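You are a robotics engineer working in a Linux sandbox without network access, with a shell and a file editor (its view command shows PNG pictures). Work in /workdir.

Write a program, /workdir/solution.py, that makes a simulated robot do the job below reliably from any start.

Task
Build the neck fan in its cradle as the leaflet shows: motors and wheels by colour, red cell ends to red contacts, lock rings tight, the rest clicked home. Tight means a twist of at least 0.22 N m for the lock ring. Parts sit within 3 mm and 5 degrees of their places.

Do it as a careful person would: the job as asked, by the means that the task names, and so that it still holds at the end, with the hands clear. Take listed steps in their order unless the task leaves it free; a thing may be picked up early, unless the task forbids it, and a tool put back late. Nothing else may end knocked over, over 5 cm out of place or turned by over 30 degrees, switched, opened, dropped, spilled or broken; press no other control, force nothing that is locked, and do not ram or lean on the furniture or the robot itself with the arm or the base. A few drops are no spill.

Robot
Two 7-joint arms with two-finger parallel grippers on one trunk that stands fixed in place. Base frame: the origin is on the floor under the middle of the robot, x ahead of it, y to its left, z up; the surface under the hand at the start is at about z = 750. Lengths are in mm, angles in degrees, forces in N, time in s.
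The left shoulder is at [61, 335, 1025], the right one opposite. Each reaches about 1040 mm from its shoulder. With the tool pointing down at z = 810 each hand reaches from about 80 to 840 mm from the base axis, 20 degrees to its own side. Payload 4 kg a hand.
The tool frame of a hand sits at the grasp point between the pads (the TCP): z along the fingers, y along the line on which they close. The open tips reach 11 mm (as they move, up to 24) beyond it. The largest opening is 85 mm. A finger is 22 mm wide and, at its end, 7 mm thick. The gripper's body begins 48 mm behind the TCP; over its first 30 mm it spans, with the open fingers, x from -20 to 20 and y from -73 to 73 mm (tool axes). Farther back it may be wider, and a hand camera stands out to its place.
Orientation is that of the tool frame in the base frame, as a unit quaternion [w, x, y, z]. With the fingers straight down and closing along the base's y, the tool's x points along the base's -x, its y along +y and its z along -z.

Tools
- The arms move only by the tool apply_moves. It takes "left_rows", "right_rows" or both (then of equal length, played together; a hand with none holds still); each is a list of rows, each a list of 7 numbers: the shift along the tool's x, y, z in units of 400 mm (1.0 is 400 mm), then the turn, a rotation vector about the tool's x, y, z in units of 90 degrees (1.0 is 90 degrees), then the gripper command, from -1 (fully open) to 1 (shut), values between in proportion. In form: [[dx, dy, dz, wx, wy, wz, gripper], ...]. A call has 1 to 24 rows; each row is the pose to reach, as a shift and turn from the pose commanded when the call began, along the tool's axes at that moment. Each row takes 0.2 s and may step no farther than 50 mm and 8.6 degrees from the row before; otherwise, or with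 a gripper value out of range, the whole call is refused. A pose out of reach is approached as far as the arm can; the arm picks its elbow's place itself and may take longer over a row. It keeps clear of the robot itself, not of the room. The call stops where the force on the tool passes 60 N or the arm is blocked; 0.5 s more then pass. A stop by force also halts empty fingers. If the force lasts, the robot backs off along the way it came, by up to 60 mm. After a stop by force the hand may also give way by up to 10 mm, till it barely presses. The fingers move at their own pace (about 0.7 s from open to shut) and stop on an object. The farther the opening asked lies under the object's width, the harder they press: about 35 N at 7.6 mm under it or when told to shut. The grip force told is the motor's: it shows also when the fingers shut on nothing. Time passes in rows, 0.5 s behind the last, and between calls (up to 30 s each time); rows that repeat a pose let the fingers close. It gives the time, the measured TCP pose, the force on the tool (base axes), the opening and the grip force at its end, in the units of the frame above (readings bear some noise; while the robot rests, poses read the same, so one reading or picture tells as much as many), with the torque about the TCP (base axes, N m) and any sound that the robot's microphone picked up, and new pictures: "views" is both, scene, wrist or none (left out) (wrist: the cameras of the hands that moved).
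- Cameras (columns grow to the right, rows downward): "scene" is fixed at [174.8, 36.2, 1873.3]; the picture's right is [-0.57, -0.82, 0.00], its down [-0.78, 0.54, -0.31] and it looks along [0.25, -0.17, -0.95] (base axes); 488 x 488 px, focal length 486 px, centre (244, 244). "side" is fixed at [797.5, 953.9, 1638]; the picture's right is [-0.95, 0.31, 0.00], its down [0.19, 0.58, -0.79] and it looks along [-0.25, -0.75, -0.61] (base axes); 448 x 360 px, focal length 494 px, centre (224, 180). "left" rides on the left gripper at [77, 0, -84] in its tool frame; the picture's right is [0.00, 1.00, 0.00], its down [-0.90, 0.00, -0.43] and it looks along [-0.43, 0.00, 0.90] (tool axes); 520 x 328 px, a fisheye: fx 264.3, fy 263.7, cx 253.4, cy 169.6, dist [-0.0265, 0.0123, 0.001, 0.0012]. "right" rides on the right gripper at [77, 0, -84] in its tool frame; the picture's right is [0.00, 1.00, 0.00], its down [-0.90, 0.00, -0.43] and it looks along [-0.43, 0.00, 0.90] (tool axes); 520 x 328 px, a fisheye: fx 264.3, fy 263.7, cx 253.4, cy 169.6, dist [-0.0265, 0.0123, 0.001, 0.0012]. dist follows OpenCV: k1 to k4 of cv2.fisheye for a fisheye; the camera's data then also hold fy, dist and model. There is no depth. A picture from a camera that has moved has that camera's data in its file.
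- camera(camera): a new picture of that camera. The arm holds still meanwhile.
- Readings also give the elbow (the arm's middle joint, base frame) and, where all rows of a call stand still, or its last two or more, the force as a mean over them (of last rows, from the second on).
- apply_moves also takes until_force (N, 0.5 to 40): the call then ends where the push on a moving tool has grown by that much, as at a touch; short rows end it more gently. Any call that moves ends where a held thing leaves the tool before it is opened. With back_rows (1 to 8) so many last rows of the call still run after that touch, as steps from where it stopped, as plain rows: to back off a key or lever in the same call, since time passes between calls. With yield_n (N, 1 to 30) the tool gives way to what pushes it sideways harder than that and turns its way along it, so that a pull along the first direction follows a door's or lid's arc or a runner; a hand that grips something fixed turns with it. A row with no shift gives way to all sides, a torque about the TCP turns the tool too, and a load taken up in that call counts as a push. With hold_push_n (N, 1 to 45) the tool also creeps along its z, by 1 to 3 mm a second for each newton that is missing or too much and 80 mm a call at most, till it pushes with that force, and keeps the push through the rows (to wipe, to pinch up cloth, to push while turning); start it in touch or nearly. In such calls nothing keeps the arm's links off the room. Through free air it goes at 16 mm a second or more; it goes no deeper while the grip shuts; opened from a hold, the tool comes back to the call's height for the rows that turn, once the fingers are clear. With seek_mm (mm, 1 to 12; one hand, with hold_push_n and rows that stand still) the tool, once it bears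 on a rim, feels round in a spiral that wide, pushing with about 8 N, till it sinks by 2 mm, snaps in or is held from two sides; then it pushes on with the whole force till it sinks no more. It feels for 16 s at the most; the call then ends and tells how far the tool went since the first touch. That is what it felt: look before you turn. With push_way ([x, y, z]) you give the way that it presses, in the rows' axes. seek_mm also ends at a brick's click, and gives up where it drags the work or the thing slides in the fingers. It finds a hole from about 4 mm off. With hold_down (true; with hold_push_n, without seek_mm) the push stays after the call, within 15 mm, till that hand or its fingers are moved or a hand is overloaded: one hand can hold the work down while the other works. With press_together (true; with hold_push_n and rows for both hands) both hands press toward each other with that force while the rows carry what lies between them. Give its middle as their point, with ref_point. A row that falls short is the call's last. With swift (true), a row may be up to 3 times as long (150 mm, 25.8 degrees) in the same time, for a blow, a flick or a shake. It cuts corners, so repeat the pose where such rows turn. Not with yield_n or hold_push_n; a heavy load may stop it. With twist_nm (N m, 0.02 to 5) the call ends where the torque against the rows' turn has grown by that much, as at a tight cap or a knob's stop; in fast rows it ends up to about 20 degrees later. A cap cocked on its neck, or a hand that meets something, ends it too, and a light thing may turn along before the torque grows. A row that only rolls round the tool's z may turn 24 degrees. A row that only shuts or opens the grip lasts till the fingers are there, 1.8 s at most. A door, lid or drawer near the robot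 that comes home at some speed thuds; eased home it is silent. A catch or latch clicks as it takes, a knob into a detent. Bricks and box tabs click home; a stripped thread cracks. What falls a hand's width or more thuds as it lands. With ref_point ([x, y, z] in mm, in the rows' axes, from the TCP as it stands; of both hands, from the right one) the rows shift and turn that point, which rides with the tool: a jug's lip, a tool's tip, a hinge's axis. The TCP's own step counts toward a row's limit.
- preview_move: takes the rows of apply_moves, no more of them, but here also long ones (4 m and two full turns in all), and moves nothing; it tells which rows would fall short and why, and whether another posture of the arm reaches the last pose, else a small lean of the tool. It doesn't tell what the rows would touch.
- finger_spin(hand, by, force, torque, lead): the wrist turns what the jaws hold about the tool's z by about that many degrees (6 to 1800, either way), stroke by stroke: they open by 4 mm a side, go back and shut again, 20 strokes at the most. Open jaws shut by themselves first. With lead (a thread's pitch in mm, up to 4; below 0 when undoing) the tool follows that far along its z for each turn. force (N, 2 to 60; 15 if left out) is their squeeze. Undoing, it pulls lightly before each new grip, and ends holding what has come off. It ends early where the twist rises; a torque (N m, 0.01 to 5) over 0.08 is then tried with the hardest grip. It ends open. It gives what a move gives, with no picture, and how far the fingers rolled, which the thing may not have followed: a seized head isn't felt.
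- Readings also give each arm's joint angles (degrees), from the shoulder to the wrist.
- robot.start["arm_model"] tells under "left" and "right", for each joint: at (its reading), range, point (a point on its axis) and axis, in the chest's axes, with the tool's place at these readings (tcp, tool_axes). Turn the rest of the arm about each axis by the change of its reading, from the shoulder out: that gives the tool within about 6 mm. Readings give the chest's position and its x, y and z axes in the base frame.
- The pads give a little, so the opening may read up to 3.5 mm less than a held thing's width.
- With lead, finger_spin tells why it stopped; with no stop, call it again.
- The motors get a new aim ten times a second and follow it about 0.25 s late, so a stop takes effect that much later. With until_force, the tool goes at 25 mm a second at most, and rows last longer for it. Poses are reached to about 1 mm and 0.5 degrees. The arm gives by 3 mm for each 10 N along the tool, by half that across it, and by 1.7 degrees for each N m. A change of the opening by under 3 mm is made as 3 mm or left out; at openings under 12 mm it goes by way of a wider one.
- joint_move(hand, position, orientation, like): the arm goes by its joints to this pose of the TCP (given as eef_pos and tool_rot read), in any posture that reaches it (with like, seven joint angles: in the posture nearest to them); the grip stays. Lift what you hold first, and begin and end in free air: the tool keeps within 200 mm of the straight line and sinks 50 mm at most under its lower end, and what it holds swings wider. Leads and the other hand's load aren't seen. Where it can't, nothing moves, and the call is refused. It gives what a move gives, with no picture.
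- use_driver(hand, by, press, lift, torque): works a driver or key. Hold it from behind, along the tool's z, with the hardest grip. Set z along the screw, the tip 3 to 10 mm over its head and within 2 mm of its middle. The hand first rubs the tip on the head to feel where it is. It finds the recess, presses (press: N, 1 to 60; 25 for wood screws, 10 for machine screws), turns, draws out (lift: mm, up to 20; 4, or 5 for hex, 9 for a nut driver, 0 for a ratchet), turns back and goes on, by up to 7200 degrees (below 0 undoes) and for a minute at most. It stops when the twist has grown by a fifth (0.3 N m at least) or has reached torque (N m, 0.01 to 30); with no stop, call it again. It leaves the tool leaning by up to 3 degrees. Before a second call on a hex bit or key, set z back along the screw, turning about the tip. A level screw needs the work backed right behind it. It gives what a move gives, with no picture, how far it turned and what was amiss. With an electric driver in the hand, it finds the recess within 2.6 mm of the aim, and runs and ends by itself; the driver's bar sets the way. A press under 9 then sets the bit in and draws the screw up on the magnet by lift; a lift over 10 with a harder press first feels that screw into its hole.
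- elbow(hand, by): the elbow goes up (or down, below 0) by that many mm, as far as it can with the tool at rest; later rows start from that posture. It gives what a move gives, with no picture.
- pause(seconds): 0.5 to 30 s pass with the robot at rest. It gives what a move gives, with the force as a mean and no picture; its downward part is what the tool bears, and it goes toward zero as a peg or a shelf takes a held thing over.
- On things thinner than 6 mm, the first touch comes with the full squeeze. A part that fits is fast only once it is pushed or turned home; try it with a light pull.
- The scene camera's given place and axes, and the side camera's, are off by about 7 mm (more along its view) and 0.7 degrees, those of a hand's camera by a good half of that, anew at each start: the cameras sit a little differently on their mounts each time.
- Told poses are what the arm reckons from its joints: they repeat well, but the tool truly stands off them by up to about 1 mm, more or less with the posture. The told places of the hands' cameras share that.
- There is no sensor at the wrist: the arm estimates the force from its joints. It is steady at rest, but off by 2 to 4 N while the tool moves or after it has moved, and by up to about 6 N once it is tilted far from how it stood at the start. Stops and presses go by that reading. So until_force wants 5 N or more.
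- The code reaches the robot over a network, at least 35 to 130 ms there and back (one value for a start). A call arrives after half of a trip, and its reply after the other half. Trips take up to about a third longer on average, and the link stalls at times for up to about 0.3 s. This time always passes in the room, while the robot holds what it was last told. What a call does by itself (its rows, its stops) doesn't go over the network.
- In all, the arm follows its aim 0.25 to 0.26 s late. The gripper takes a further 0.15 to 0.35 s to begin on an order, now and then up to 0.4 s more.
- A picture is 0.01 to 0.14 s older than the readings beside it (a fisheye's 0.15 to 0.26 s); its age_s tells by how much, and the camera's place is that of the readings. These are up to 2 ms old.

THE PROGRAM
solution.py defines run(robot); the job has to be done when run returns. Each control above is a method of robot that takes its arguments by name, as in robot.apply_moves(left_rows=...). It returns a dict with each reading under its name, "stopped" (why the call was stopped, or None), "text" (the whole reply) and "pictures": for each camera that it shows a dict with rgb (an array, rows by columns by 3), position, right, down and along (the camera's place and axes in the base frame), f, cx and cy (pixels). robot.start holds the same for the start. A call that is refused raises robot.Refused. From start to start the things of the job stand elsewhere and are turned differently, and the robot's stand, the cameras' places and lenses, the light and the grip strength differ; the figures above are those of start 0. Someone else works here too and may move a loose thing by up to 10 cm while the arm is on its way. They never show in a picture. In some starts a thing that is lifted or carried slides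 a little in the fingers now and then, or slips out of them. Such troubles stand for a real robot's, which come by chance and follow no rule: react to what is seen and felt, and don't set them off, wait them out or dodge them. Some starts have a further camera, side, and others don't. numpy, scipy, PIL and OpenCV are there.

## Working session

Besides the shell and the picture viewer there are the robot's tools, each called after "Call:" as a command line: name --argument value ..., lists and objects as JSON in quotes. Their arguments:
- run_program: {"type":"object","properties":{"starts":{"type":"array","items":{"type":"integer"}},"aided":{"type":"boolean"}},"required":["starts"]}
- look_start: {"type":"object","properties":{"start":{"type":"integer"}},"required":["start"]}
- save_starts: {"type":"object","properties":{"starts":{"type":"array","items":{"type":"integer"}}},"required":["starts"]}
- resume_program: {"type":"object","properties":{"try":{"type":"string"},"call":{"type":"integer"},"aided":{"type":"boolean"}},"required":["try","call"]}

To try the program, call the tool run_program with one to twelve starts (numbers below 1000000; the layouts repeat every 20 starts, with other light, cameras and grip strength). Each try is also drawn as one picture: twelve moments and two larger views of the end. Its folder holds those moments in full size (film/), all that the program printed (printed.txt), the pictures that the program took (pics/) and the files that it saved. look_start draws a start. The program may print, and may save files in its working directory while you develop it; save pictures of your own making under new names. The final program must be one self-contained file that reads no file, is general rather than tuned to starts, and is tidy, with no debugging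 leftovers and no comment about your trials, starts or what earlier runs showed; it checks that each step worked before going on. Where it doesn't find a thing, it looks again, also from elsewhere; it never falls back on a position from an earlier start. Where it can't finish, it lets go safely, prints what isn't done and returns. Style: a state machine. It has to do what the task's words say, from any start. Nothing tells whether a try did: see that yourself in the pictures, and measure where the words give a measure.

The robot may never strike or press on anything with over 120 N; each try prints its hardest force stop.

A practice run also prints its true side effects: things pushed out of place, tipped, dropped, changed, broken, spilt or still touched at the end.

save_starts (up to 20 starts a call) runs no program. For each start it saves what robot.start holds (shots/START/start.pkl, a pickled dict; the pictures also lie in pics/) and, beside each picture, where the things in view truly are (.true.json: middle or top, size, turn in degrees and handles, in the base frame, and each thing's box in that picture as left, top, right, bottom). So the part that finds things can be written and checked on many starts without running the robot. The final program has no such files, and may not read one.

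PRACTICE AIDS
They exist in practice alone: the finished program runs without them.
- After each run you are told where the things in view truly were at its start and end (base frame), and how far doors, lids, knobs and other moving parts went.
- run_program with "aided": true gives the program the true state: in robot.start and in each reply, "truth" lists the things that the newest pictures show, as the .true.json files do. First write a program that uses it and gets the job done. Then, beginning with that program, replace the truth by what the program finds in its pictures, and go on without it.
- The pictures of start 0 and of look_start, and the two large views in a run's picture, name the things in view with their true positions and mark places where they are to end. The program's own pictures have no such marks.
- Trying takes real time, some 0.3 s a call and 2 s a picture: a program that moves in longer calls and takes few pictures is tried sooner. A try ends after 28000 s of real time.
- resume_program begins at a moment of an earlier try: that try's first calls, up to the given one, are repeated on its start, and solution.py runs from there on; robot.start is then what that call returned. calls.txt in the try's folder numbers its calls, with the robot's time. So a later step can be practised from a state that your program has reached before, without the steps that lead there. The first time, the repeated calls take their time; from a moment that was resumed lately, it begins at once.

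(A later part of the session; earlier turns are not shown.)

```bash
cd /workdir; cat src/c_vision.py
```

```text
# ---------------------------------------------------------------- seeing

# A hand's frame is its tool frame turned over: z points up the fingers, x away from the camera.
TOOL_IN_HAND = np.diag([-1.0, 1.0, -1.0])
CAMERA_IN_HAND = Pose(np.array([-77.0, 0.0, 84.5]), TOOL_IN_HAND @ np.array(
    [[0.0, -0.90259, -0.43051], [1.0, 0.0, 0.0], [0.0, -0.43051, 0.90259]]))
MAP_STEP = 2.0


def colour_maps(rgb):
    """How well each pixel fits each colour, judged against the table's green."""
    log = np.log(cv2.GaussianBlur(rgb.astype(np.float32), (0, 0), 0.7) + 6)
    tones = np.dstack([log[..., 0] - log[..., 1], log[..., 2] - log[..., 1], log.mean(axis=2)])
    u, v, light = np.moveaxis(tones, 2, 0)
    green = (u < -0.15) & (v < -0.02) & (v > -0.35) & (light > 4.0)
    table = np.median(tones[green], axis=0) if green.sum() > 500 else (-0.3, -0.14, 5.0)
    u, v, light = np.moveaxis(tones - np.float32(table), 2, 0)
    grey = ramp(np.hypot(u - 0.28, v - 0.14), 0.22, 0.12)
    return {
        "table": ramp(np.hypot(u, v), 0.15, 0.08) * ramp(light, -0.85, -0.6),
        "grey": grey,
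        "pale": grey * ramp(light, -0.35, -0.05),
        "dark": ramp(light, -0.25, -0.6),
        "red": ramp(u, 0.35, 0.65) * ramp(v, -0.25, -0.12),
        "blue": ramp(v - 0.5 * u, 0.08, 0.3),
        "lime": ramp(v, -0.1, -0.22) * ramp(u, 0.5, 0.35),
        "orange": ramp(v, -0.05, -0.2) * ramp(u, 0.35, 0.55),
    }


class View:
    """A picture of a hand's camera, with the hand's pose at that time."""

    def __init__(self, arm, picture):
        self.arm, self.lens = arm, picture
        camera_axes = np.column_stack([picture["right"], picture["down"], picture["along"]])
        self.hand = Pose(arm.pose.at, Rotation.from_matrix(camera_axes @ CAMERA_IN_HAND.axes.T).as_matrix())
        rgb = picture["rgb"]
        self.image = cv2.GaussianBlur(np.sqrt(rgb.astype(np.float32) / 255), (0, 0), 0.6)
        self.colours = {name: np.uint8(255 * share) for name, share in colour_maps(rgb).items()}
        self.clear = np.zeros(rgb.shape[:2], np.uint8)
        cv2.circle(self.clear, (round(picture["cx"]), round(picture["cy"])), 255, 1, -1)
        self.clear[:5], self.clear[-5:], self.clear[:, :5], self.clear[:, -5:] = 0, 0, 0, 0
        inner, tip = arm.opening / 2, -finger_reach(arm.opening)
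        for side in (-1, 1):
            sections = ((11, inner, inner + 8, tip), (13, inner, inner + 22, tip + 40), (20, inner, 75, 48))
            self.hide(self.hand([(x, side * y, z) for half, near, far, z in sections
                                 for x in (-half, half) for y in (near, far)]))
            for near, far in ((0, 20), (20, 75)):
                self.hide(self.hand([(x, side * y, 40) for x in (-22, 40) for y in (near, far)]))

    @property
    def camera(self):
        return self.hand @ self.arm.mount

    def pixels(self, points):
        """Where points in the camera's frame show in the fisheye picture."""
        lens = self.lens
        radius = np.hypot(points[..., 0], points[..., 1]) + 1e-9
        angle = np.arctan2(radius, points[..., 2])
        bent = angle * np.polyval([*lens["dist"][::-1], 1.0], angle ** 2) / radius
        return points[..., :2] * bent[..., None] * (lens["f"], lens["fy"]) + (lens["cx"], lens["cy"])

    def project(self, points):
        return self.pixels(self.camera.inverse(points))

    def hide(self, points):
        """Takes what lies behind the hull of these points out of the picture."""
        hull = cv2.convexHull(np.clip(self.project(points), -2000, 2000).round().astype(np.int32))
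        cv2.fillConvexPoly(self.clear, hull, 0)
        cv2.polylines(self.clear, [hull], True, 0, 7)

    def shows(self, pixels):
        height, width = self.clear.shape
        columns, rows = np.moveaxis(np.clip(pixels.round().astype(int), 0, (width - 1, height - 1)), -1, 0)
        return self.clear[rows, columns] > 0

    def colour_at(self, colour, pixels):
        """The colour's share at a grid of pixels; NaN where the picture doesn't show them."""
        name = colour.removeprefix("not ")
        share = cv2.remap(self.colours[name], pixels.astype(np.float32), None, cv2.INTER_LINEAR) / np.float32(255)
        return np.where(self.shows(pixels), share if name == colour else 1 - share, np.nan)


class TopView:
    """A picture laid out on the table, for matching probes against it."""

    def __init__(self, view, area, step=MAP_STEP):
        self.view, self.step = view, step
        self.places = np.stack(np.meshgrid(np.arange(area[0], area[1], step), np.arange(area[2], area[3], step),
                                           indexing="ij"), axis=-1)
        self.pixels, self.layers = {}, {}

    def pixels_at(self, z):
        if z not in self.pixels:
            self.pixels[z] = self.view.project(np.dstack([self.places, np.full(self.places.shape[:2], z)]))
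        return self.pixels[z]

    def layer(self, colour, z):
        if (colour, z) not in self.layers:
            self.layers[colour, z] = self.view.colour_at(colour, self.pixels_at(z))
        return self.layers[colour, z]

    def news(self, earlier, z):
        """1 where a thing shows that didn't in an earlier picture from the same place; NaN where either is blind."""
        now, then = (cv2.remap(top.view.image, top.pixels_at(z).astype(np.float32), None, cv2.INTER_LINEAR)
                     for top in (self, earlier))
        both = np.isfinite(self.layer("table", z) + earlier.layer("table", z))
        then *= np.median(now[both] / (then[both] + 1e-3), axis=0)
        kernel = np.ones((3, 3), np.uint8)
        change = np.maximum(now - cv2.dilate(then, kernel), cv2.erode(then, kernel) - now).max(axis=2)
        return np.where(both, ramp(change, 0.015, 0.05) * self.layer("not table", z), np.nan)

    def match(self, probes, period, base_z, least):
        """The scores and poses at which the probes fit, best first."""
        rows, columns = self.places.shape[:2]
        occupied = np.nan_to_num(self.layer("not table", base_z + 10)).astype(np.float32)
        size = 2 * int(30 / self.step) + 1
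        starts = np.argwhere(cv2.blur(occupied, (size, size)) > 0.03)
        found = []
        for yaw in np.arange(0, max(period, 1), 10.0):
            cells, score = starts, np.ones(len(starts))
            for probe in probes:
                offsets = (probe.points @ turn(z=yaw)[:2, :2].T / self.step).round().astype(int)
                index = np.clip(cells[:, None] + offsets, 0, (rows - 1, columns - 1))
                shares = self.layer(probe.colour, base_z + probe.z)[index[..., 0], index[..., 1]]
                seen = np.isfinite(shares).sum(axis=1)
                share = np.nansum(shares, axis=1) / np.maximum(seen, 0.9 * len(offsets))
                score = score * ramp(share / probe.share, 0.4, 1.0) * (0.97 + 0.03 * share)
                cells, score = cells[score > least], score[score > least]
            found += [(value, *self.places[row, column], yaw) for value, (row, column) in zip(score, cells)]
        return self.peaks(np.array(found).reshape(-1, 4), period, base_z)

    @staticmethod
    def peaks(found, period, base_z):
        peaks = []
        while len(found):
            score, x, y, yaw = found[found[:, 0].argmax()]
            near = np.hypot(found[:, 1] - x, found[:, 2] - y) < 24
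            top = found[near & (found[:, 0] > 0.93 * score)]
            yaw += wrap(top[:, 3] - yaw, period or 360.0).mean()
            peaks.append((score, Pose.of(top[:, 1].mean(), top[:, 2].mean(), base_z, yaw)))
            found = found[~near]
        return peaks


@dataclass(eq=False)
class Part:
    kind: Kind
    pose: Pose
    score: float


def spot_parts(view, area, least=0.35):
    """All loose parts that a picture shows within an area."""
    top = TopView(view, area)
    return [Part(kind, pose, score) for kind in KINDS
            for score, pose in top.match(kind.probes, kind.period, TABLE_Z, least)]


def distinct(parts):
    """Of sightings at one place, keeps the best."""
    kept = []
    for part in sorted(parts, key=lambda part: -part.score):
        if all(distance(part.pose.at, other.pose.at) > 30 for other in kept):
            kept.append(part)
    return kept


def find_edges(view, pixels, normals, reach):
    """The nearest strong edge along each normal: its offset in pixels and its weight."""
    steps = np.arange(-reach - 1.5, reach + 1.6, 0.5)
    across = pixels[:, None] + normals[:, None] * steps[:, None]
    tangents = normals[:, None, ::-1] * (1, -1)
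    profile = np.mean([cv2.remap(view.image, (across + side * tangents).astype(np.float32), None, cv2.INTER_CUBIC)
                       for side in (-1.5, 0, 1.5)], axis=0)
    slope, steps = np.linalg.norm(profile[:, 2:] - profile[:, :-2], axis=2), steps[1:-1]
    before, here, after, steps = slope[:, :-2], slope[:, 1:-1], slope[:, 2:], steps[1:-1]
    merit = ((here >= before) & (here > after)) * np.minimum(here, 0.08) * np.exp(-0.5 * (steps / (0.6 * reach)) ** 2)
    best = np.arange(len(pixels)), merit.argmax(axis=1)
    fraction = 0.25 * (before - after)[best] / np.minimum((before - 2 * here + after)[best], -1e-6)
    return steps[best[1]] + np.clip(fraction, -0.5, 0.5), (merit[best] > 0) * ramp(here[best], 0.012, 0.06)


def fit_edges(views, body, place, guess, spread, reaches):
    """Fits a body's edges to pictures.

    place(view, values) is the body's pose in the camera's frame, and `spread` is how far each
    value may be off its guess. Returns the values and the share of the edges that were found.
    """
    values, spread = np.array(guess, float), np.array(spread, float)
    edges = [body.edges(place(view, values).inverse.at) for view in views]
    quality = 0.0
    for reach in reaches:
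        slopes, offsets, weights = [], [], []
        for view, (points, tangents) in zip(views, edges):
            pose = place(view, values)
            seen = view.shows(view.pixels(pose(points)))
            if not seen.any():
                continue
            points, pixels = points[seen], view.pixels(pose(points[seen]))
            along = view.pixels(pose(points + 0.5 * tangents[seen])) - pixels
            normals = along[:, ::-1] * (-1, 1) / (np.linalg.norm(along, axis=1, keepdims=True) + 1e-9)
            offset, weight = find_edges(view, pixels, normals, reach)
            moved = [view.pixels(place(view, values + nudge)(points)) for nudge in 0.05 * np.eye(len(values))]
            slopes.append(((np.array(moved) - pixels) * normals).sum(axis=2).T / 0.05)
            offsets.append(offset)
            weights.append(weight)
        if not slopes:
            return values, 0.0
        slopes, offsets, weights = map(np.concatenate, (slopes, offsets, weights))
        step = np.zeros(len(values))
        for _ in range(6):
            trust = weights / (1 + ((offsets - slopes @ step) / max(0.5, reach / 4)) ** 2)
            step = np.linalg.solve(slopes.T @ (slopes * trust[:, None]) + np.diag(spread ** -2),
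                                   slopes.T @ (trust * offsets) + (guess - values) / spread ** 2)
        values = values + step
        quality = np.mean(weights * ramp(np.abs(offsets - slopes @ step), 1.5, 0.5))
    return values, float(quality)


def fit_lie(kind, views, point, floors):
    """The pose of a part that may lie any way up near a point, and the quality of the fit."""
    body, middle = kind.body, Pose.of(z=kind.body.height / 2)

    def fit(guess, slack, reaches):
        def pose(values):
            return Pose(values[:3], turn(*values[3:]) @ guess.axes) @ middle.inverse

        values, quality = fit_edges(views, body, lambda view, values: view.camera.inverse @ pose(values),
                                    [*(guess @ middle).at, 0, 0, 0], (5, 5, slack, 2 * slack, 2 * slack, 8), reaches)
        return pose(values), quality

    def merit(fit):
        """Counts the edges that are found against those that are missing."""
        pose, quality = fit
        count = sum(view.shows(view.project(pose(body.edges(pose.inverse(view.camera.at))[0]))).sum() for view in views)
        sunk = max(min(floors) - 1 - pose(body.hull)[:, 2].min(), 0)
        return (quality - 0.4 - 0.1 * sunk) * math.sqrt(count)

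    guesses = []
    for roll, pitch in ((0, 0), *kind.lies):
        turns = (kind.period or 1.0) if (roll + pitch) % 180 == 0 else 360.0
        shifts = np.vstack([(0, 0), outline(7.0, 7.0)[0]] + ([outline(14.0, 7.0)[0]] if turns == 1 else []))
        for yaw, shift, floor in itertools.product(np.arange(0, turns, 20.0), shifts, floors):
            lie = Pose(np.zeros(3), turn(z=yaw) @ turn(roll, pitch))
            hull = lie(body.hull)
            centre = (hull.min(axis=0) + hull.max(axis=0)) / 2
            guesses.append(lie.shifted(np.append(point[:2] + shift - centre[:2], floor - hull[:, 2].min())))
    fits = [fit(guess, slack, (12, 7, 4, 3)) for guess, slack in zip(guesses, itertools.cycle((0.1, 2.0)))]
    for _ in range(3):
        best = [pose for pose, _ in sorted(fits, key=merit, reverse=True)[:8]]
        twins = [(best[0] @ middle @ Pose(z * UP, turn(x=180)) @ middle.inverse) for z in (-4, -2, 0, 2, 4) if kind.lies]
        fits = [fit(pose, 2.0, (5, 3, 2, 2)) for pose in best + twins]
    return max(fits, key=merit)


def colour_share(kind, views, pose):
    """How much of a part that is supposed at a pose shows the colour of its kind, just inside its edges."""
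    shares = []
    for view in views:
        points, _ = kind.body.edges(pose.inverse(view.camera.at))
        inward = kind.body.height / 2 * UP - points
        points = points + 1.5 * inward / np.linalg.norm(inward, axis=1, keepdims=True)
        shares += list(view.colour_at(kind.colour, view.project(pose(points))[None])[0])
    return float(mean_of(np.array(shares), 0.0))


def mean_of(layers, unseen):
    """The mean of layers that are NaN where they show nothing."""
    count = np.isfinite(layers).sum(axis=0)
    return np.where(count > 0, np.nansum(layers, axis=0) / np.maximum(count, 1), unseen)


def new_things(views, earlier_views):
    """The middles of things that earlier pictures from the same places didn't show, the largest first."""
    layers = []
    for view, earlier in zip(views, earlier_views):
        top = TopView(view, WORK_AREA)
        near = np.linalg.norm(top.places - view.camera.at[:2], axis=2) < 330
        layers.append(np.where(near, top.news(TopView(earlier, WORK_AREA), TABLE_Z + 12), np.nan))
    blobs = (mean_of(layers, 0.0) > 0.6).astype(np.uint8)
    cv2.drawContours(blobs, cv2.findContours(blobs, cv2.RETR_EXTERNAL, cv2.CHAIN_APPROX_NONE)[0], -1, 1, cv2.FILLED)
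    count, labels = cv2.connectedComponents(cv2.morphologyEx(blobs, cv2.MORPH_OPEN, np.ones((3, 3), np.uint8)))
    things = sorted((top.places[labels == label] for label in range(1, count)), key=len, reverse=True)
    return [(thing.min(axis=0) + thing.max(axis=0)) / 2 for thing in things if len(thing) > 25]
```

```bash
cd /workdir; cat src/d_arm.py src/e_plan.py
```

```text
# ---------------------------------------------------------------- moving

FULL_OPENING = 85.0
WRIST_LENGTH = 309.5
WRIST_RANGE = (258.0, 710.0)    # from the shoulder
STIFFNESS = 2.0                 # N per mm that the hand is sent into what it touches
TOUCH_FORCE = 7.0


class Dropped(Exception):
    """The held part has left the fingers."""


class Link:
    """The robot's controls, its newest readings and the count of clicks that it has heard."""

    def __init__(self, robot):
        self.robot, self.readings, self.clicks = robot, robot.start, 0

    def call(self, control, **arguments):
        reply = getattr(self.robot, control)(**arguments)
        if "left_eef_pos" in reply:
            self.readings = reply
        for sounds in re.findall(r"^heard:(.*)$", reply["text"], re.MULTILINE):
            self.clicks += sounds.count("snap") + sounds.count("click") - sounds.count("pop")
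        if "left the tool" in (reply["stopped"] or ""):
            raise Dropped
        return reply


class Arm:
    def __init__(self, link, side):
        self.link, self.side = link, side
        self.sign = 1 if side == "left" else -1
        self.shoulder = np.array([60.0, 330.0 * self.sign, 1025.0])
        self.mount = CAMERA_IN_HAND
        self.band = None        # the band's pose as this arm reckons it
        self.gap = FULL_OPENING
        self.free_force = np.zeros(3)

    def reading(self, name):
        return np.array(self.link.readings[f"{self.side}_{name}"], float)

    @property
    def pose(self):
        tool_axes = Rotation.from_quat(np.roll(self.reading("tool_rot"), -1)).as_matrix()
        return Pose(self.reading("eef_pos"), tool_axes @ TOOL_IN_HAND)

    @property
    def opening(self):
        return float(self.reading("opening"))

    @property
    def load(self):
        return self.reading("contact_force") - self.free_force

    def bearing(self, point):
        return math.degrees(math.atan2(point[1] - self.shoulder[1], point[0] - self.shoulder[0]))

    def twist(self, pose):
        """The hand's turn against the arm: 180 in mid range, the last joint's limits near 0 and 360."""
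        return (pose.yaw - self.bearing(pose.at)) % 360

    def stretch(self, pose):
        return np.linalg.norm(pose(WRIST_LENGTH * UP) - self.shoulder)

    def leaning(self, pose):
        """The pose, leant as little as brings the wrist into the arm's range."""
        wrist = pose(WRIST_LENGTH * UP) - self.shoulder
        out = math.hypot(wrist[0], wrist[1])
        near, far = (math.sqrt(max(limit ** 2 - wrist[2] ** 2, 0)) for limit in WRIST_RANGE)
        lean = math.degrees(math.asin(np.clip((np.clip(out, near, far) - out) / WRIST_LENGTH, -0.7, 0.7)))
        return Pose(pose.at, turn(*(lean * np.cross(UP, wrist) / out)) @ pose.axes)

    def play(self, poses, **options):
        """One call of rows. They are reckoned from the measured pose, which makes up for its lag."""
        start, grip = self.pose.inverse, 1 - 2 * self.gap / FULL_OPENING
        rows = [[*map(float, TOOL_IN_HAND @ step.at / 400), *map(float, TOOL_IN_HAND @ rotation_vector(step.axes) / 90),
                 grip] for step in (start @ pose for pose in poses)]
        return self.link.call("apply_moves", **{f"{self.side}_rows": rows}, views="none", **options)

    def move(self, target, hold=0, **options):
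        """Goes straight to a pose, turning the way that keeps the last joint in range. True if it was stopped."""
        while True:
            start = self.pose
            twist = 180 - self.sign * self.reading("joint angles")[6]
            yaws = np.array([self.bearing(start.at) + twist, self.bearing(target.at) + self.twist(target)])
            yaws[0] += wrap(start.yaw - yaws[0])
            tilts = [rotation_vector(pose.axes @ turn(z=-pose.yaw)) for pose in (start, target)]
            angle = abs(yaws[1] - yaws[0]) + np.linalg.norm(tilts[1] - tilts[0])
            count = math.ceil(max(np.linalg.norm(target.at - start.at) / 42, angle / 8, 1))
            poses = [Pose(start.at + share * (target.at - start.at),
                          turn(*(tilts[0] + share * (tilts[1] - tilts[0]))) @ turn(z=yaws[0] + share * (yaws[1] - yaws[0])))
                     for share in np.arange(1, min(count, 20) + 1) / count]
            if self.play(poses + poses[-1:] * hold, **options)["stopped"]:
                return True
            if count <= 20:
                return False

    def raise_elbow(self):
        """The elbow creeps sideways over many moves, where it could meet a wall."""
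        wrist = self.pose(WRIST_LENGTH * UP)
        aside = turn(z=self.bearing(wrist) + 90)[:, 0]
        if abs((self.reading("elbow") - self.shoulder) @ aside) > 90:
            self.link.call("elbow", hand=self.side, by=250)

    def shift(self, shift, **options):
        return self.move(self.pose.shifted(shift), **options)

    def set_gap(self, gap):
        if gap != self.gap:
            self.gap = gap
            self.play([self.pose])

    def look(self):
        return View(self, self.link.call("camera", camera=self.side)["pictures"][self.side])

    def lower(self, target):
        """Goes down to a pose. True if it bears on something before it is there."""
        for _ in range(5):
            self.free_force = self.reading("contact_force")
            if not self.move(target, until_force=TOUCH_FORCE):
                return False
            height = self.pose.at[2]
            self.shift(-2.0 * UP)
            if height - self.pose.at[2] < 0.7:
                self.shift(1.5 * UP)
                return True
        return False

    def descend(self, target, stages=(9.0, 4.0, 0.0)):
        """Comes down in stages, each of which corrects the drift of the one before."""
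        return any(self.lower(target.shifted(above * UP)) for above in stages
                   if target.at[2] + above < self.pose.at[2] - 1 or not above)

    def press(self, force):
        """Pushes down until a click is heard or the force is reached, giving way sideways."""
        clicks = self.link.clicks
        for _ in range(12):
            if self.load[2] > force or self.link.clicks > clicks:
                break
            self.shift(np.append(np.clip(0.12 * self.load[:2], -0.8, 0.8), -2.5))
        self.ease()

    def ease(self):
        """Takes the push off without lifting."""
        for _ in range(3):
            if self.load[2] < 4:
                break
            self.shift(min(self.load[2] - 2, 20) / (STIFFNESS + 0.3) * UP)

    def seek(self, radius, force):
        """Feels round on a rim until the hand sinks, then pushes."""
        self.play([self.pose] * 3, hold_push_n=force, seek_mm=radius)
        self.ease()

    def stir(self, radius):
        """Rubs round in a widening spiral with a light push."""
        start = self.pose
        radii = np.append(np.minimum(np.arange(1, 19) * 0.6, radius), (radius / 2, 0))
        angles = np.arange(len(radii)) * np.pi / 4
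        self.play([start.shifted((r * np.cos(a), r * np.sin(a), -1.5)) for r, a in zip(radii, angles)])


# ---------------------------------------------------------------- planning

HAND_OUTLINE = np.array([(x, side * y, 70) for x, y in ((-100, 30), (-20, 73), (20, 73), (62, 30)) for side in (-1, 1)])
FINGER_HALF_WIDTH = 11.0
APPROACH_PLAY = 14.0
RELAY_COST = 40.0


@dataclass(eq=False)
class Move:
    """A way to bring a part to its seat, or to a free place on the table if `seat` is None."""
    cost: float
    arm: Arm
    part: Part
    grasp_yaw: float        # of the hand against the part
    goal: Pose              # of the part; in the band's frame if it goes to a seat
    seat: Seat = None


class Room:
    """A map of the table: the cradle, small things, and big ones such as the leaflet."""
    STEP = 3.0

    def __init__(self, views, band, solids):
        covered, bare = [], []
        for view in views:
            top = TopView(view, WORK_AREA, self.STEP)
            covered.append(top.layer("not table", TABLE_Z + 10))
            bare.append(np.nan_to_num(top.layer("table", TABLE_Z)))
        self.places = top.places
        local = band.inverse(np.dstack([self.places, np.zeros(self.places.shape[:2])]))
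        self.ground = np.maximum(PLATE_Z + np.max([solid.height_at(local) for solid in solids], axis=0), TABLE_Z)
        self.small = (mean_of(covered, 1.0) > 0.4) & ~within(PLATE.size, local[..., 0], local[..., 1], 4)
        hidden = (np.max(bare, axis=0) < 0.5) & ~within(PLATE.size, local[..., 0], local[..., 1], 15)
        self.big = cv2.morphologyEx(hidden.astype(np.uint8), cv2.MORPH_OPEN, np.ones((23, 23), np.uint8)) > 0
        self.clearance = self.spread(~self.big) - self.spread(self.big)

    def spread(self, mask):
        return self.STEP * cv2.distanceTransform(mask.astype(np.uint8), cv2.DIST_L2, 5)

    def cells(self, points):
        cells = ((points[:, :2] - self.places[0, 0]) / self.STEP).round().astype(int)
        return tuple(np.clip(cells, 0, np.array(self.ground.shape) - 1).T)

    def leave_out(self, part):
        """Takes a part off the map."""
        footprint = np.zeros(self.ground.shape, np.uint8)
        corners = np.column_stack(self.cells(part.pose(part.kind.body.hull))[::-1]).astype(np.int32)
        cv2.fillConvexPoly(footprint, cv2.convexHull(corners), 1)
        self.small &= self.spread(footprint == 0) > 9

    def clash(self, points):
        """Grows with how deep the points would lie in things other than the table."""
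        cells = self.cells(points)
        heights = np.select([self.big[cells], self.small[cells]], [TABLE_Z + 120, TABLE_Z + 22], self.ground[cells])
        return np.sum(np.clip(heights + 2 - points[:, 2], 0, 20) * (heights > TABLE_Z)) / 10

    def crowding(self, hand):
        """Grows as the hand comes near to a big thing or over it."""
        return np.sum(np.maximum(20 - self.clearance[self.cells(hand(HAND_OUTLINE))], 0)) / 15

    def free_place(self, arms):
        """The place in reach of both arms that has most bare table round it."""
        room = self.spread(~self.small & (self.ground == TABLE_Z))
        for arm in arms:
            away = np.linalg.norm(self.places - arm.shoulder[:2], axis=2)
            room[(away < 290) | (away > 640)] = 0
        return self.places.reshape(-1, 2)[room.argmax()]


def grasp_pose(arm, kind, pose, grasp_yaw):
    """The hand's pose for gripping a part."""
    height = kind.grip_z + finger_reach(kind.width)
    hand = arm.leaning(Pose.of(*pose(height * UP), pose.yaw + grasp_yaw))
    corner = FINGER_HALF_WIDTH * abs(hand.axes[2, 0])
    return Pose(pose((kind.grip_z + corner) * UP) + finger_reach(kind.width) * hand.axes[:, 2], hand.axes)


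def in_hand(hand, pose, grasp_yaw):
    """The part's pose in the hand once the fingers have centred and squared it."""
    x, _, z = hand.inverse(pose.at)
    up = hand.axes.T @ pose.axes[:, 2]
    return held_pose((x, 0.0, z, math.degrees(math.atan2(up[0], up[2]))), grasp_yaw)


def held_pose(values, grasp_yaw):
    return Pose.of(*values[:3], pitch=values[3]) @ Pose.of(yaw=-grasp_yaw)


def posture_cost(arm, hand, room):
    twist = arm.twist(hand)
    outward = (180 - twist) * arm.sign      # turning this way swings the elbow out to the side
    if not -135 < outward < (135 if arm.side == "left" else 108) or arm.stretch(hand) > WRIST_RANGE[1] + 8:
        return math.inf
    across = -arm.sign * hand.at[1]         # toward the other hand's place of rest
    if across > 260:
        return math.inf
    return ((outward / 80) ** 4 + (outward / 120) ** 2 + 2 * ramp(arm.stretch(hand), 620, 720)
            + 4 * ramp(across, 140, 260) + room.crowding(hand))


def grasp_cost(arm, part, hand, room, others):
    lean_x, lean_y = np.degrees(hand.axes[2, :2])
    if math.hypot(lean_x, lean_y) > 9:
        return math.inf
    inner = part.kind.width / 2
    fingers = hand(at_height(grid((-13, 0, 13), np.outer((-1, 1), inner + np.array([4, 11, 18])).ravel()), 0.0))
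    obstacles = [(other.pose, other.kind.body.hull[:, :2].max(axis=0) if other.kind.period else
                  other.kind.body.hull[:, 0].max()) for other in others if other is not part]
    clutter = sum(within(size, *pose.inverse(fingers)[:, :2].T, margin).sum()
                  for pose, size in obstacles + [(arm.band, PLATE.size)] for margin in (2, 8))
    return posture_cost(arm, hand, room) + (lean_x / 3) ** 2 + (lean_y / 1.5) ** 2 + clutter


def turns_of(kind):
    """The turns of a part about its upright axis that leave it as it is."""
    return np.arange(0.0, 360.0, kind.period or 15.0)


def grasps(arm, part, room, others):
    """Cost, turn against the part and the part's pose in the hand, for each way of gripping it."""
    found = []
    for grasp_yaw in (0.0, 180.0) if part.kind.period else turns_of(part.kind):
        hand = grasp_pose(arm, part.kind, part.pose, grasp_yaw)
        cost = grasp_cost(arm, part, hand, room, others)
        if cost < math.inf:
            found.append((cost, grasp_yaw, in_hand(hand, part.pose, grasp_yaw)))
    return sorted(found, key=lambda grasp: grasp[0])[:2]


def best_move(arms, part, seat, room, others):
    """The easiest way for one arm to bring a part to its seat; None if there is none."""
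    moves = []
    for arm in arms:
        for (cost, grasp_yaw, held), yaw in itertools.product(grasps(arm, part, room, others), turns_of(part.kind)):
            goal = seat.pose @ Pose.of(yaw=yaw)
            hand = arm.band @ goal @ held.inverse
            outlook = distance((hand @ arm.mount).at, arm.band.at) / 100
            moves.append(Move(cost + posture_cost(arm, hand, room) + outlook, arm, part, grasp_yaw, goal, seat))
    return min((move for move in moves if move.cost < math.inf), key=lambda move: move.cost, default=None)


def best_relay(arms, part, seat, place, room, others):
    """The easiest way to lay a part down at a place from which it can be brought to its seat."""
    moves = []
    for yaw in np.arange(0.0, 360.0, 20.0):
        goal = Pose.of(*place, TABLE_Z, yaw)
        onward = best_move(arms, replace(part, pose=goal), seat, room, [])
        for arm in arms if onward else ():
            for cost, grasp_yaw, held in grasps(arm, part, room, others):
                cost += posture_cost(arm, goal @ held.inverse, room) + onward.cost
                moves.append(Move(cost, arm, part, grasp_yaw, goal))
    return min((move for move in moves if move.cost < math.inf), key=lambda move: move.cost, default=None)


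# A fallen part is first laid where there is room, and the right way round. There it is gripped
# with the hand leaning to one side and let go with the hand leaning to the other.
GRIP_LEAN, LAY_LEAN, ROLL_LEAN = 52.0, 72.0, 40.0
TURNING_TWIST = 270.0
SHIFT_COST = 8.0
HAND_POINTS = np.vstack([at_height(grid((-20, 20), (-73, -40, 0, 40, 73)), 48)]
                        + [at_height(grid((-86, 0, 53), (-45, -22, 0, 22, 45)), z) for z in (84, 110, 135)]
                        + [at_height(outline(60.0, 30)[0], z) for z in range(170, 380, 30)])


@dataclass(eq=False)
class Rescue:
    """A way to bring a fallen part nearer to standing upright on the bare table."""
    cost: float
    arm: Arm
    grip: Pose
    width: float
    release: Pose           # of the hand; its height is settled once the part is held


def finger_points(width, play):
    return at_height(grid((-11, 0, 11), np.outer((-1, 1), (width + play) / 2 + np.array([0, 7])).ravel()),
                     -finger_reach(width))


def grip_across(arm, part, yaw, pitch=0.0):
    """The hand's pose and the part's width, for a grip on a part in whatever way it lies."""
    kind, hull = part.kind, part.pose(part.kind.body.hull)
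    axes = arm.leaning(Pose.of(*hull.mean(axis=0) + 15 * UP, yaw, pitch)).axes
    across = hull @ turn(z=yaw)[:, 1]
    if part.pose.tilt < 30:
        width, tips = kind.width, part.pose(kind.grip_z * UP)
    else:
        sides = [hull[np.abs(across - side) < 0.6].mean(axis=0) for side in (across.min(), across.max())]
        width, tips = np.ptp(across), np.mean(sides, axis=0) - 5 * axes[:, 2]
    if width > FULL_OPENING - APPROACH_PLAY:
        return None, width
    hand = Pose(tips + finger_reach(width) * axes[:, 2], axes)
    lowest = hand(np.vstack([finger_points(width, 0.0), HAND_POINTS]))[:, 2].min()
    return hand.shifted(max(max(hull[:, 2].min(), TABLE_Z) + 2 - lowest, 0) * UP), width


def turning_cost(arm, place, yaw, room):
    """How badly a place suits for turning a part over."""
    if not 320 < distance(place, arm.shoulder) < 580 or not -60 < arm.sign * place[1] < 430:
        return math.inf
    over = Pose.of(*place[:2], TABLE_Z + 26, yaw)
    hands = over @ Pose.of(pitch=-GRIP_LEAN), over @ Pose.of(yaw=180, pitch=LAY_LEAN)
    landing = over(at_height(grid(range(-84, 61, 12), range(-54, 55, 12)), -10))
    return (sum(room.clash(hand(HAND_POINTS)) for hand in hands) + room.clash(landing) + room.crowding(over)
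            + abs(distance(place, arm.shoulder) - 440) / 100)


def rescues(arm, part, room):
    """The ways in which an arm can turn a fallen part over where it lies, or else shift it."""
    up, tilt = part.pose.axes[:, 2], part.pose.tilt
    if 30 < tilt < 150:
        front, turns = math.degrees(math.atan2(-up[1], -up[0])), (0, 180)
        if grip_across(arm, part, front)[0] is None:
            turns = (90, 270)
    else:
        front, turns = part.pose.yaw, (0, 180) if part.kind.period else turns_of(part.kind)
    place_cost, place = min(((turning_cost(arm, place, arm.bearing(place) + TURNING_TWIST, room), tuple(place))
                             for place in room.places[::6, ::6].reshape(-1, 2)))
    for offset in turns:
        grip, width = grip_across(arm, part, front + offset)
        if grip is None:
            continue
        release = Pose.of(*place, TABLE_Z, arm.bearing(place) + TURNING_TWIST - (180 if offset else 0))
        if turns[0] == 90:
            release = release @ Pose(np.zeros(3), turn(z=90) @ turn(x=ROLL_LEAN if offset == 90 else -ROLL_LEAN))
        cost = posture_cost(arm, grip, room) + room.clash(grip(finger_points(width, APPROACH_PLAY)))
        yield Rescue(cost + place_cost + SHIFT_COST, arm, grip, width, release)

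        if (tilt >= 150 or (tilt > 30 and offset == 0)) and abs(arm.twist(grip) - TURNING_TWIST) < 18:
            lean = LAY_LEAN if tilt > 140 else LAY_LEAN - 10
            grip, width = grip_across(arm, part, front + offset, -np.clip(tilt - lean, 0, GRIP_LEAN))
            middle = part.pose(part.kind.body.height / 2 * UP)
            yield Rescue(turning_cost(arm, middle, grip.yaw, room), arm, grip, width,
                         Pose.of(*grip.at[:2], TABLE_Z, grip.yaw + 180, lean))
```

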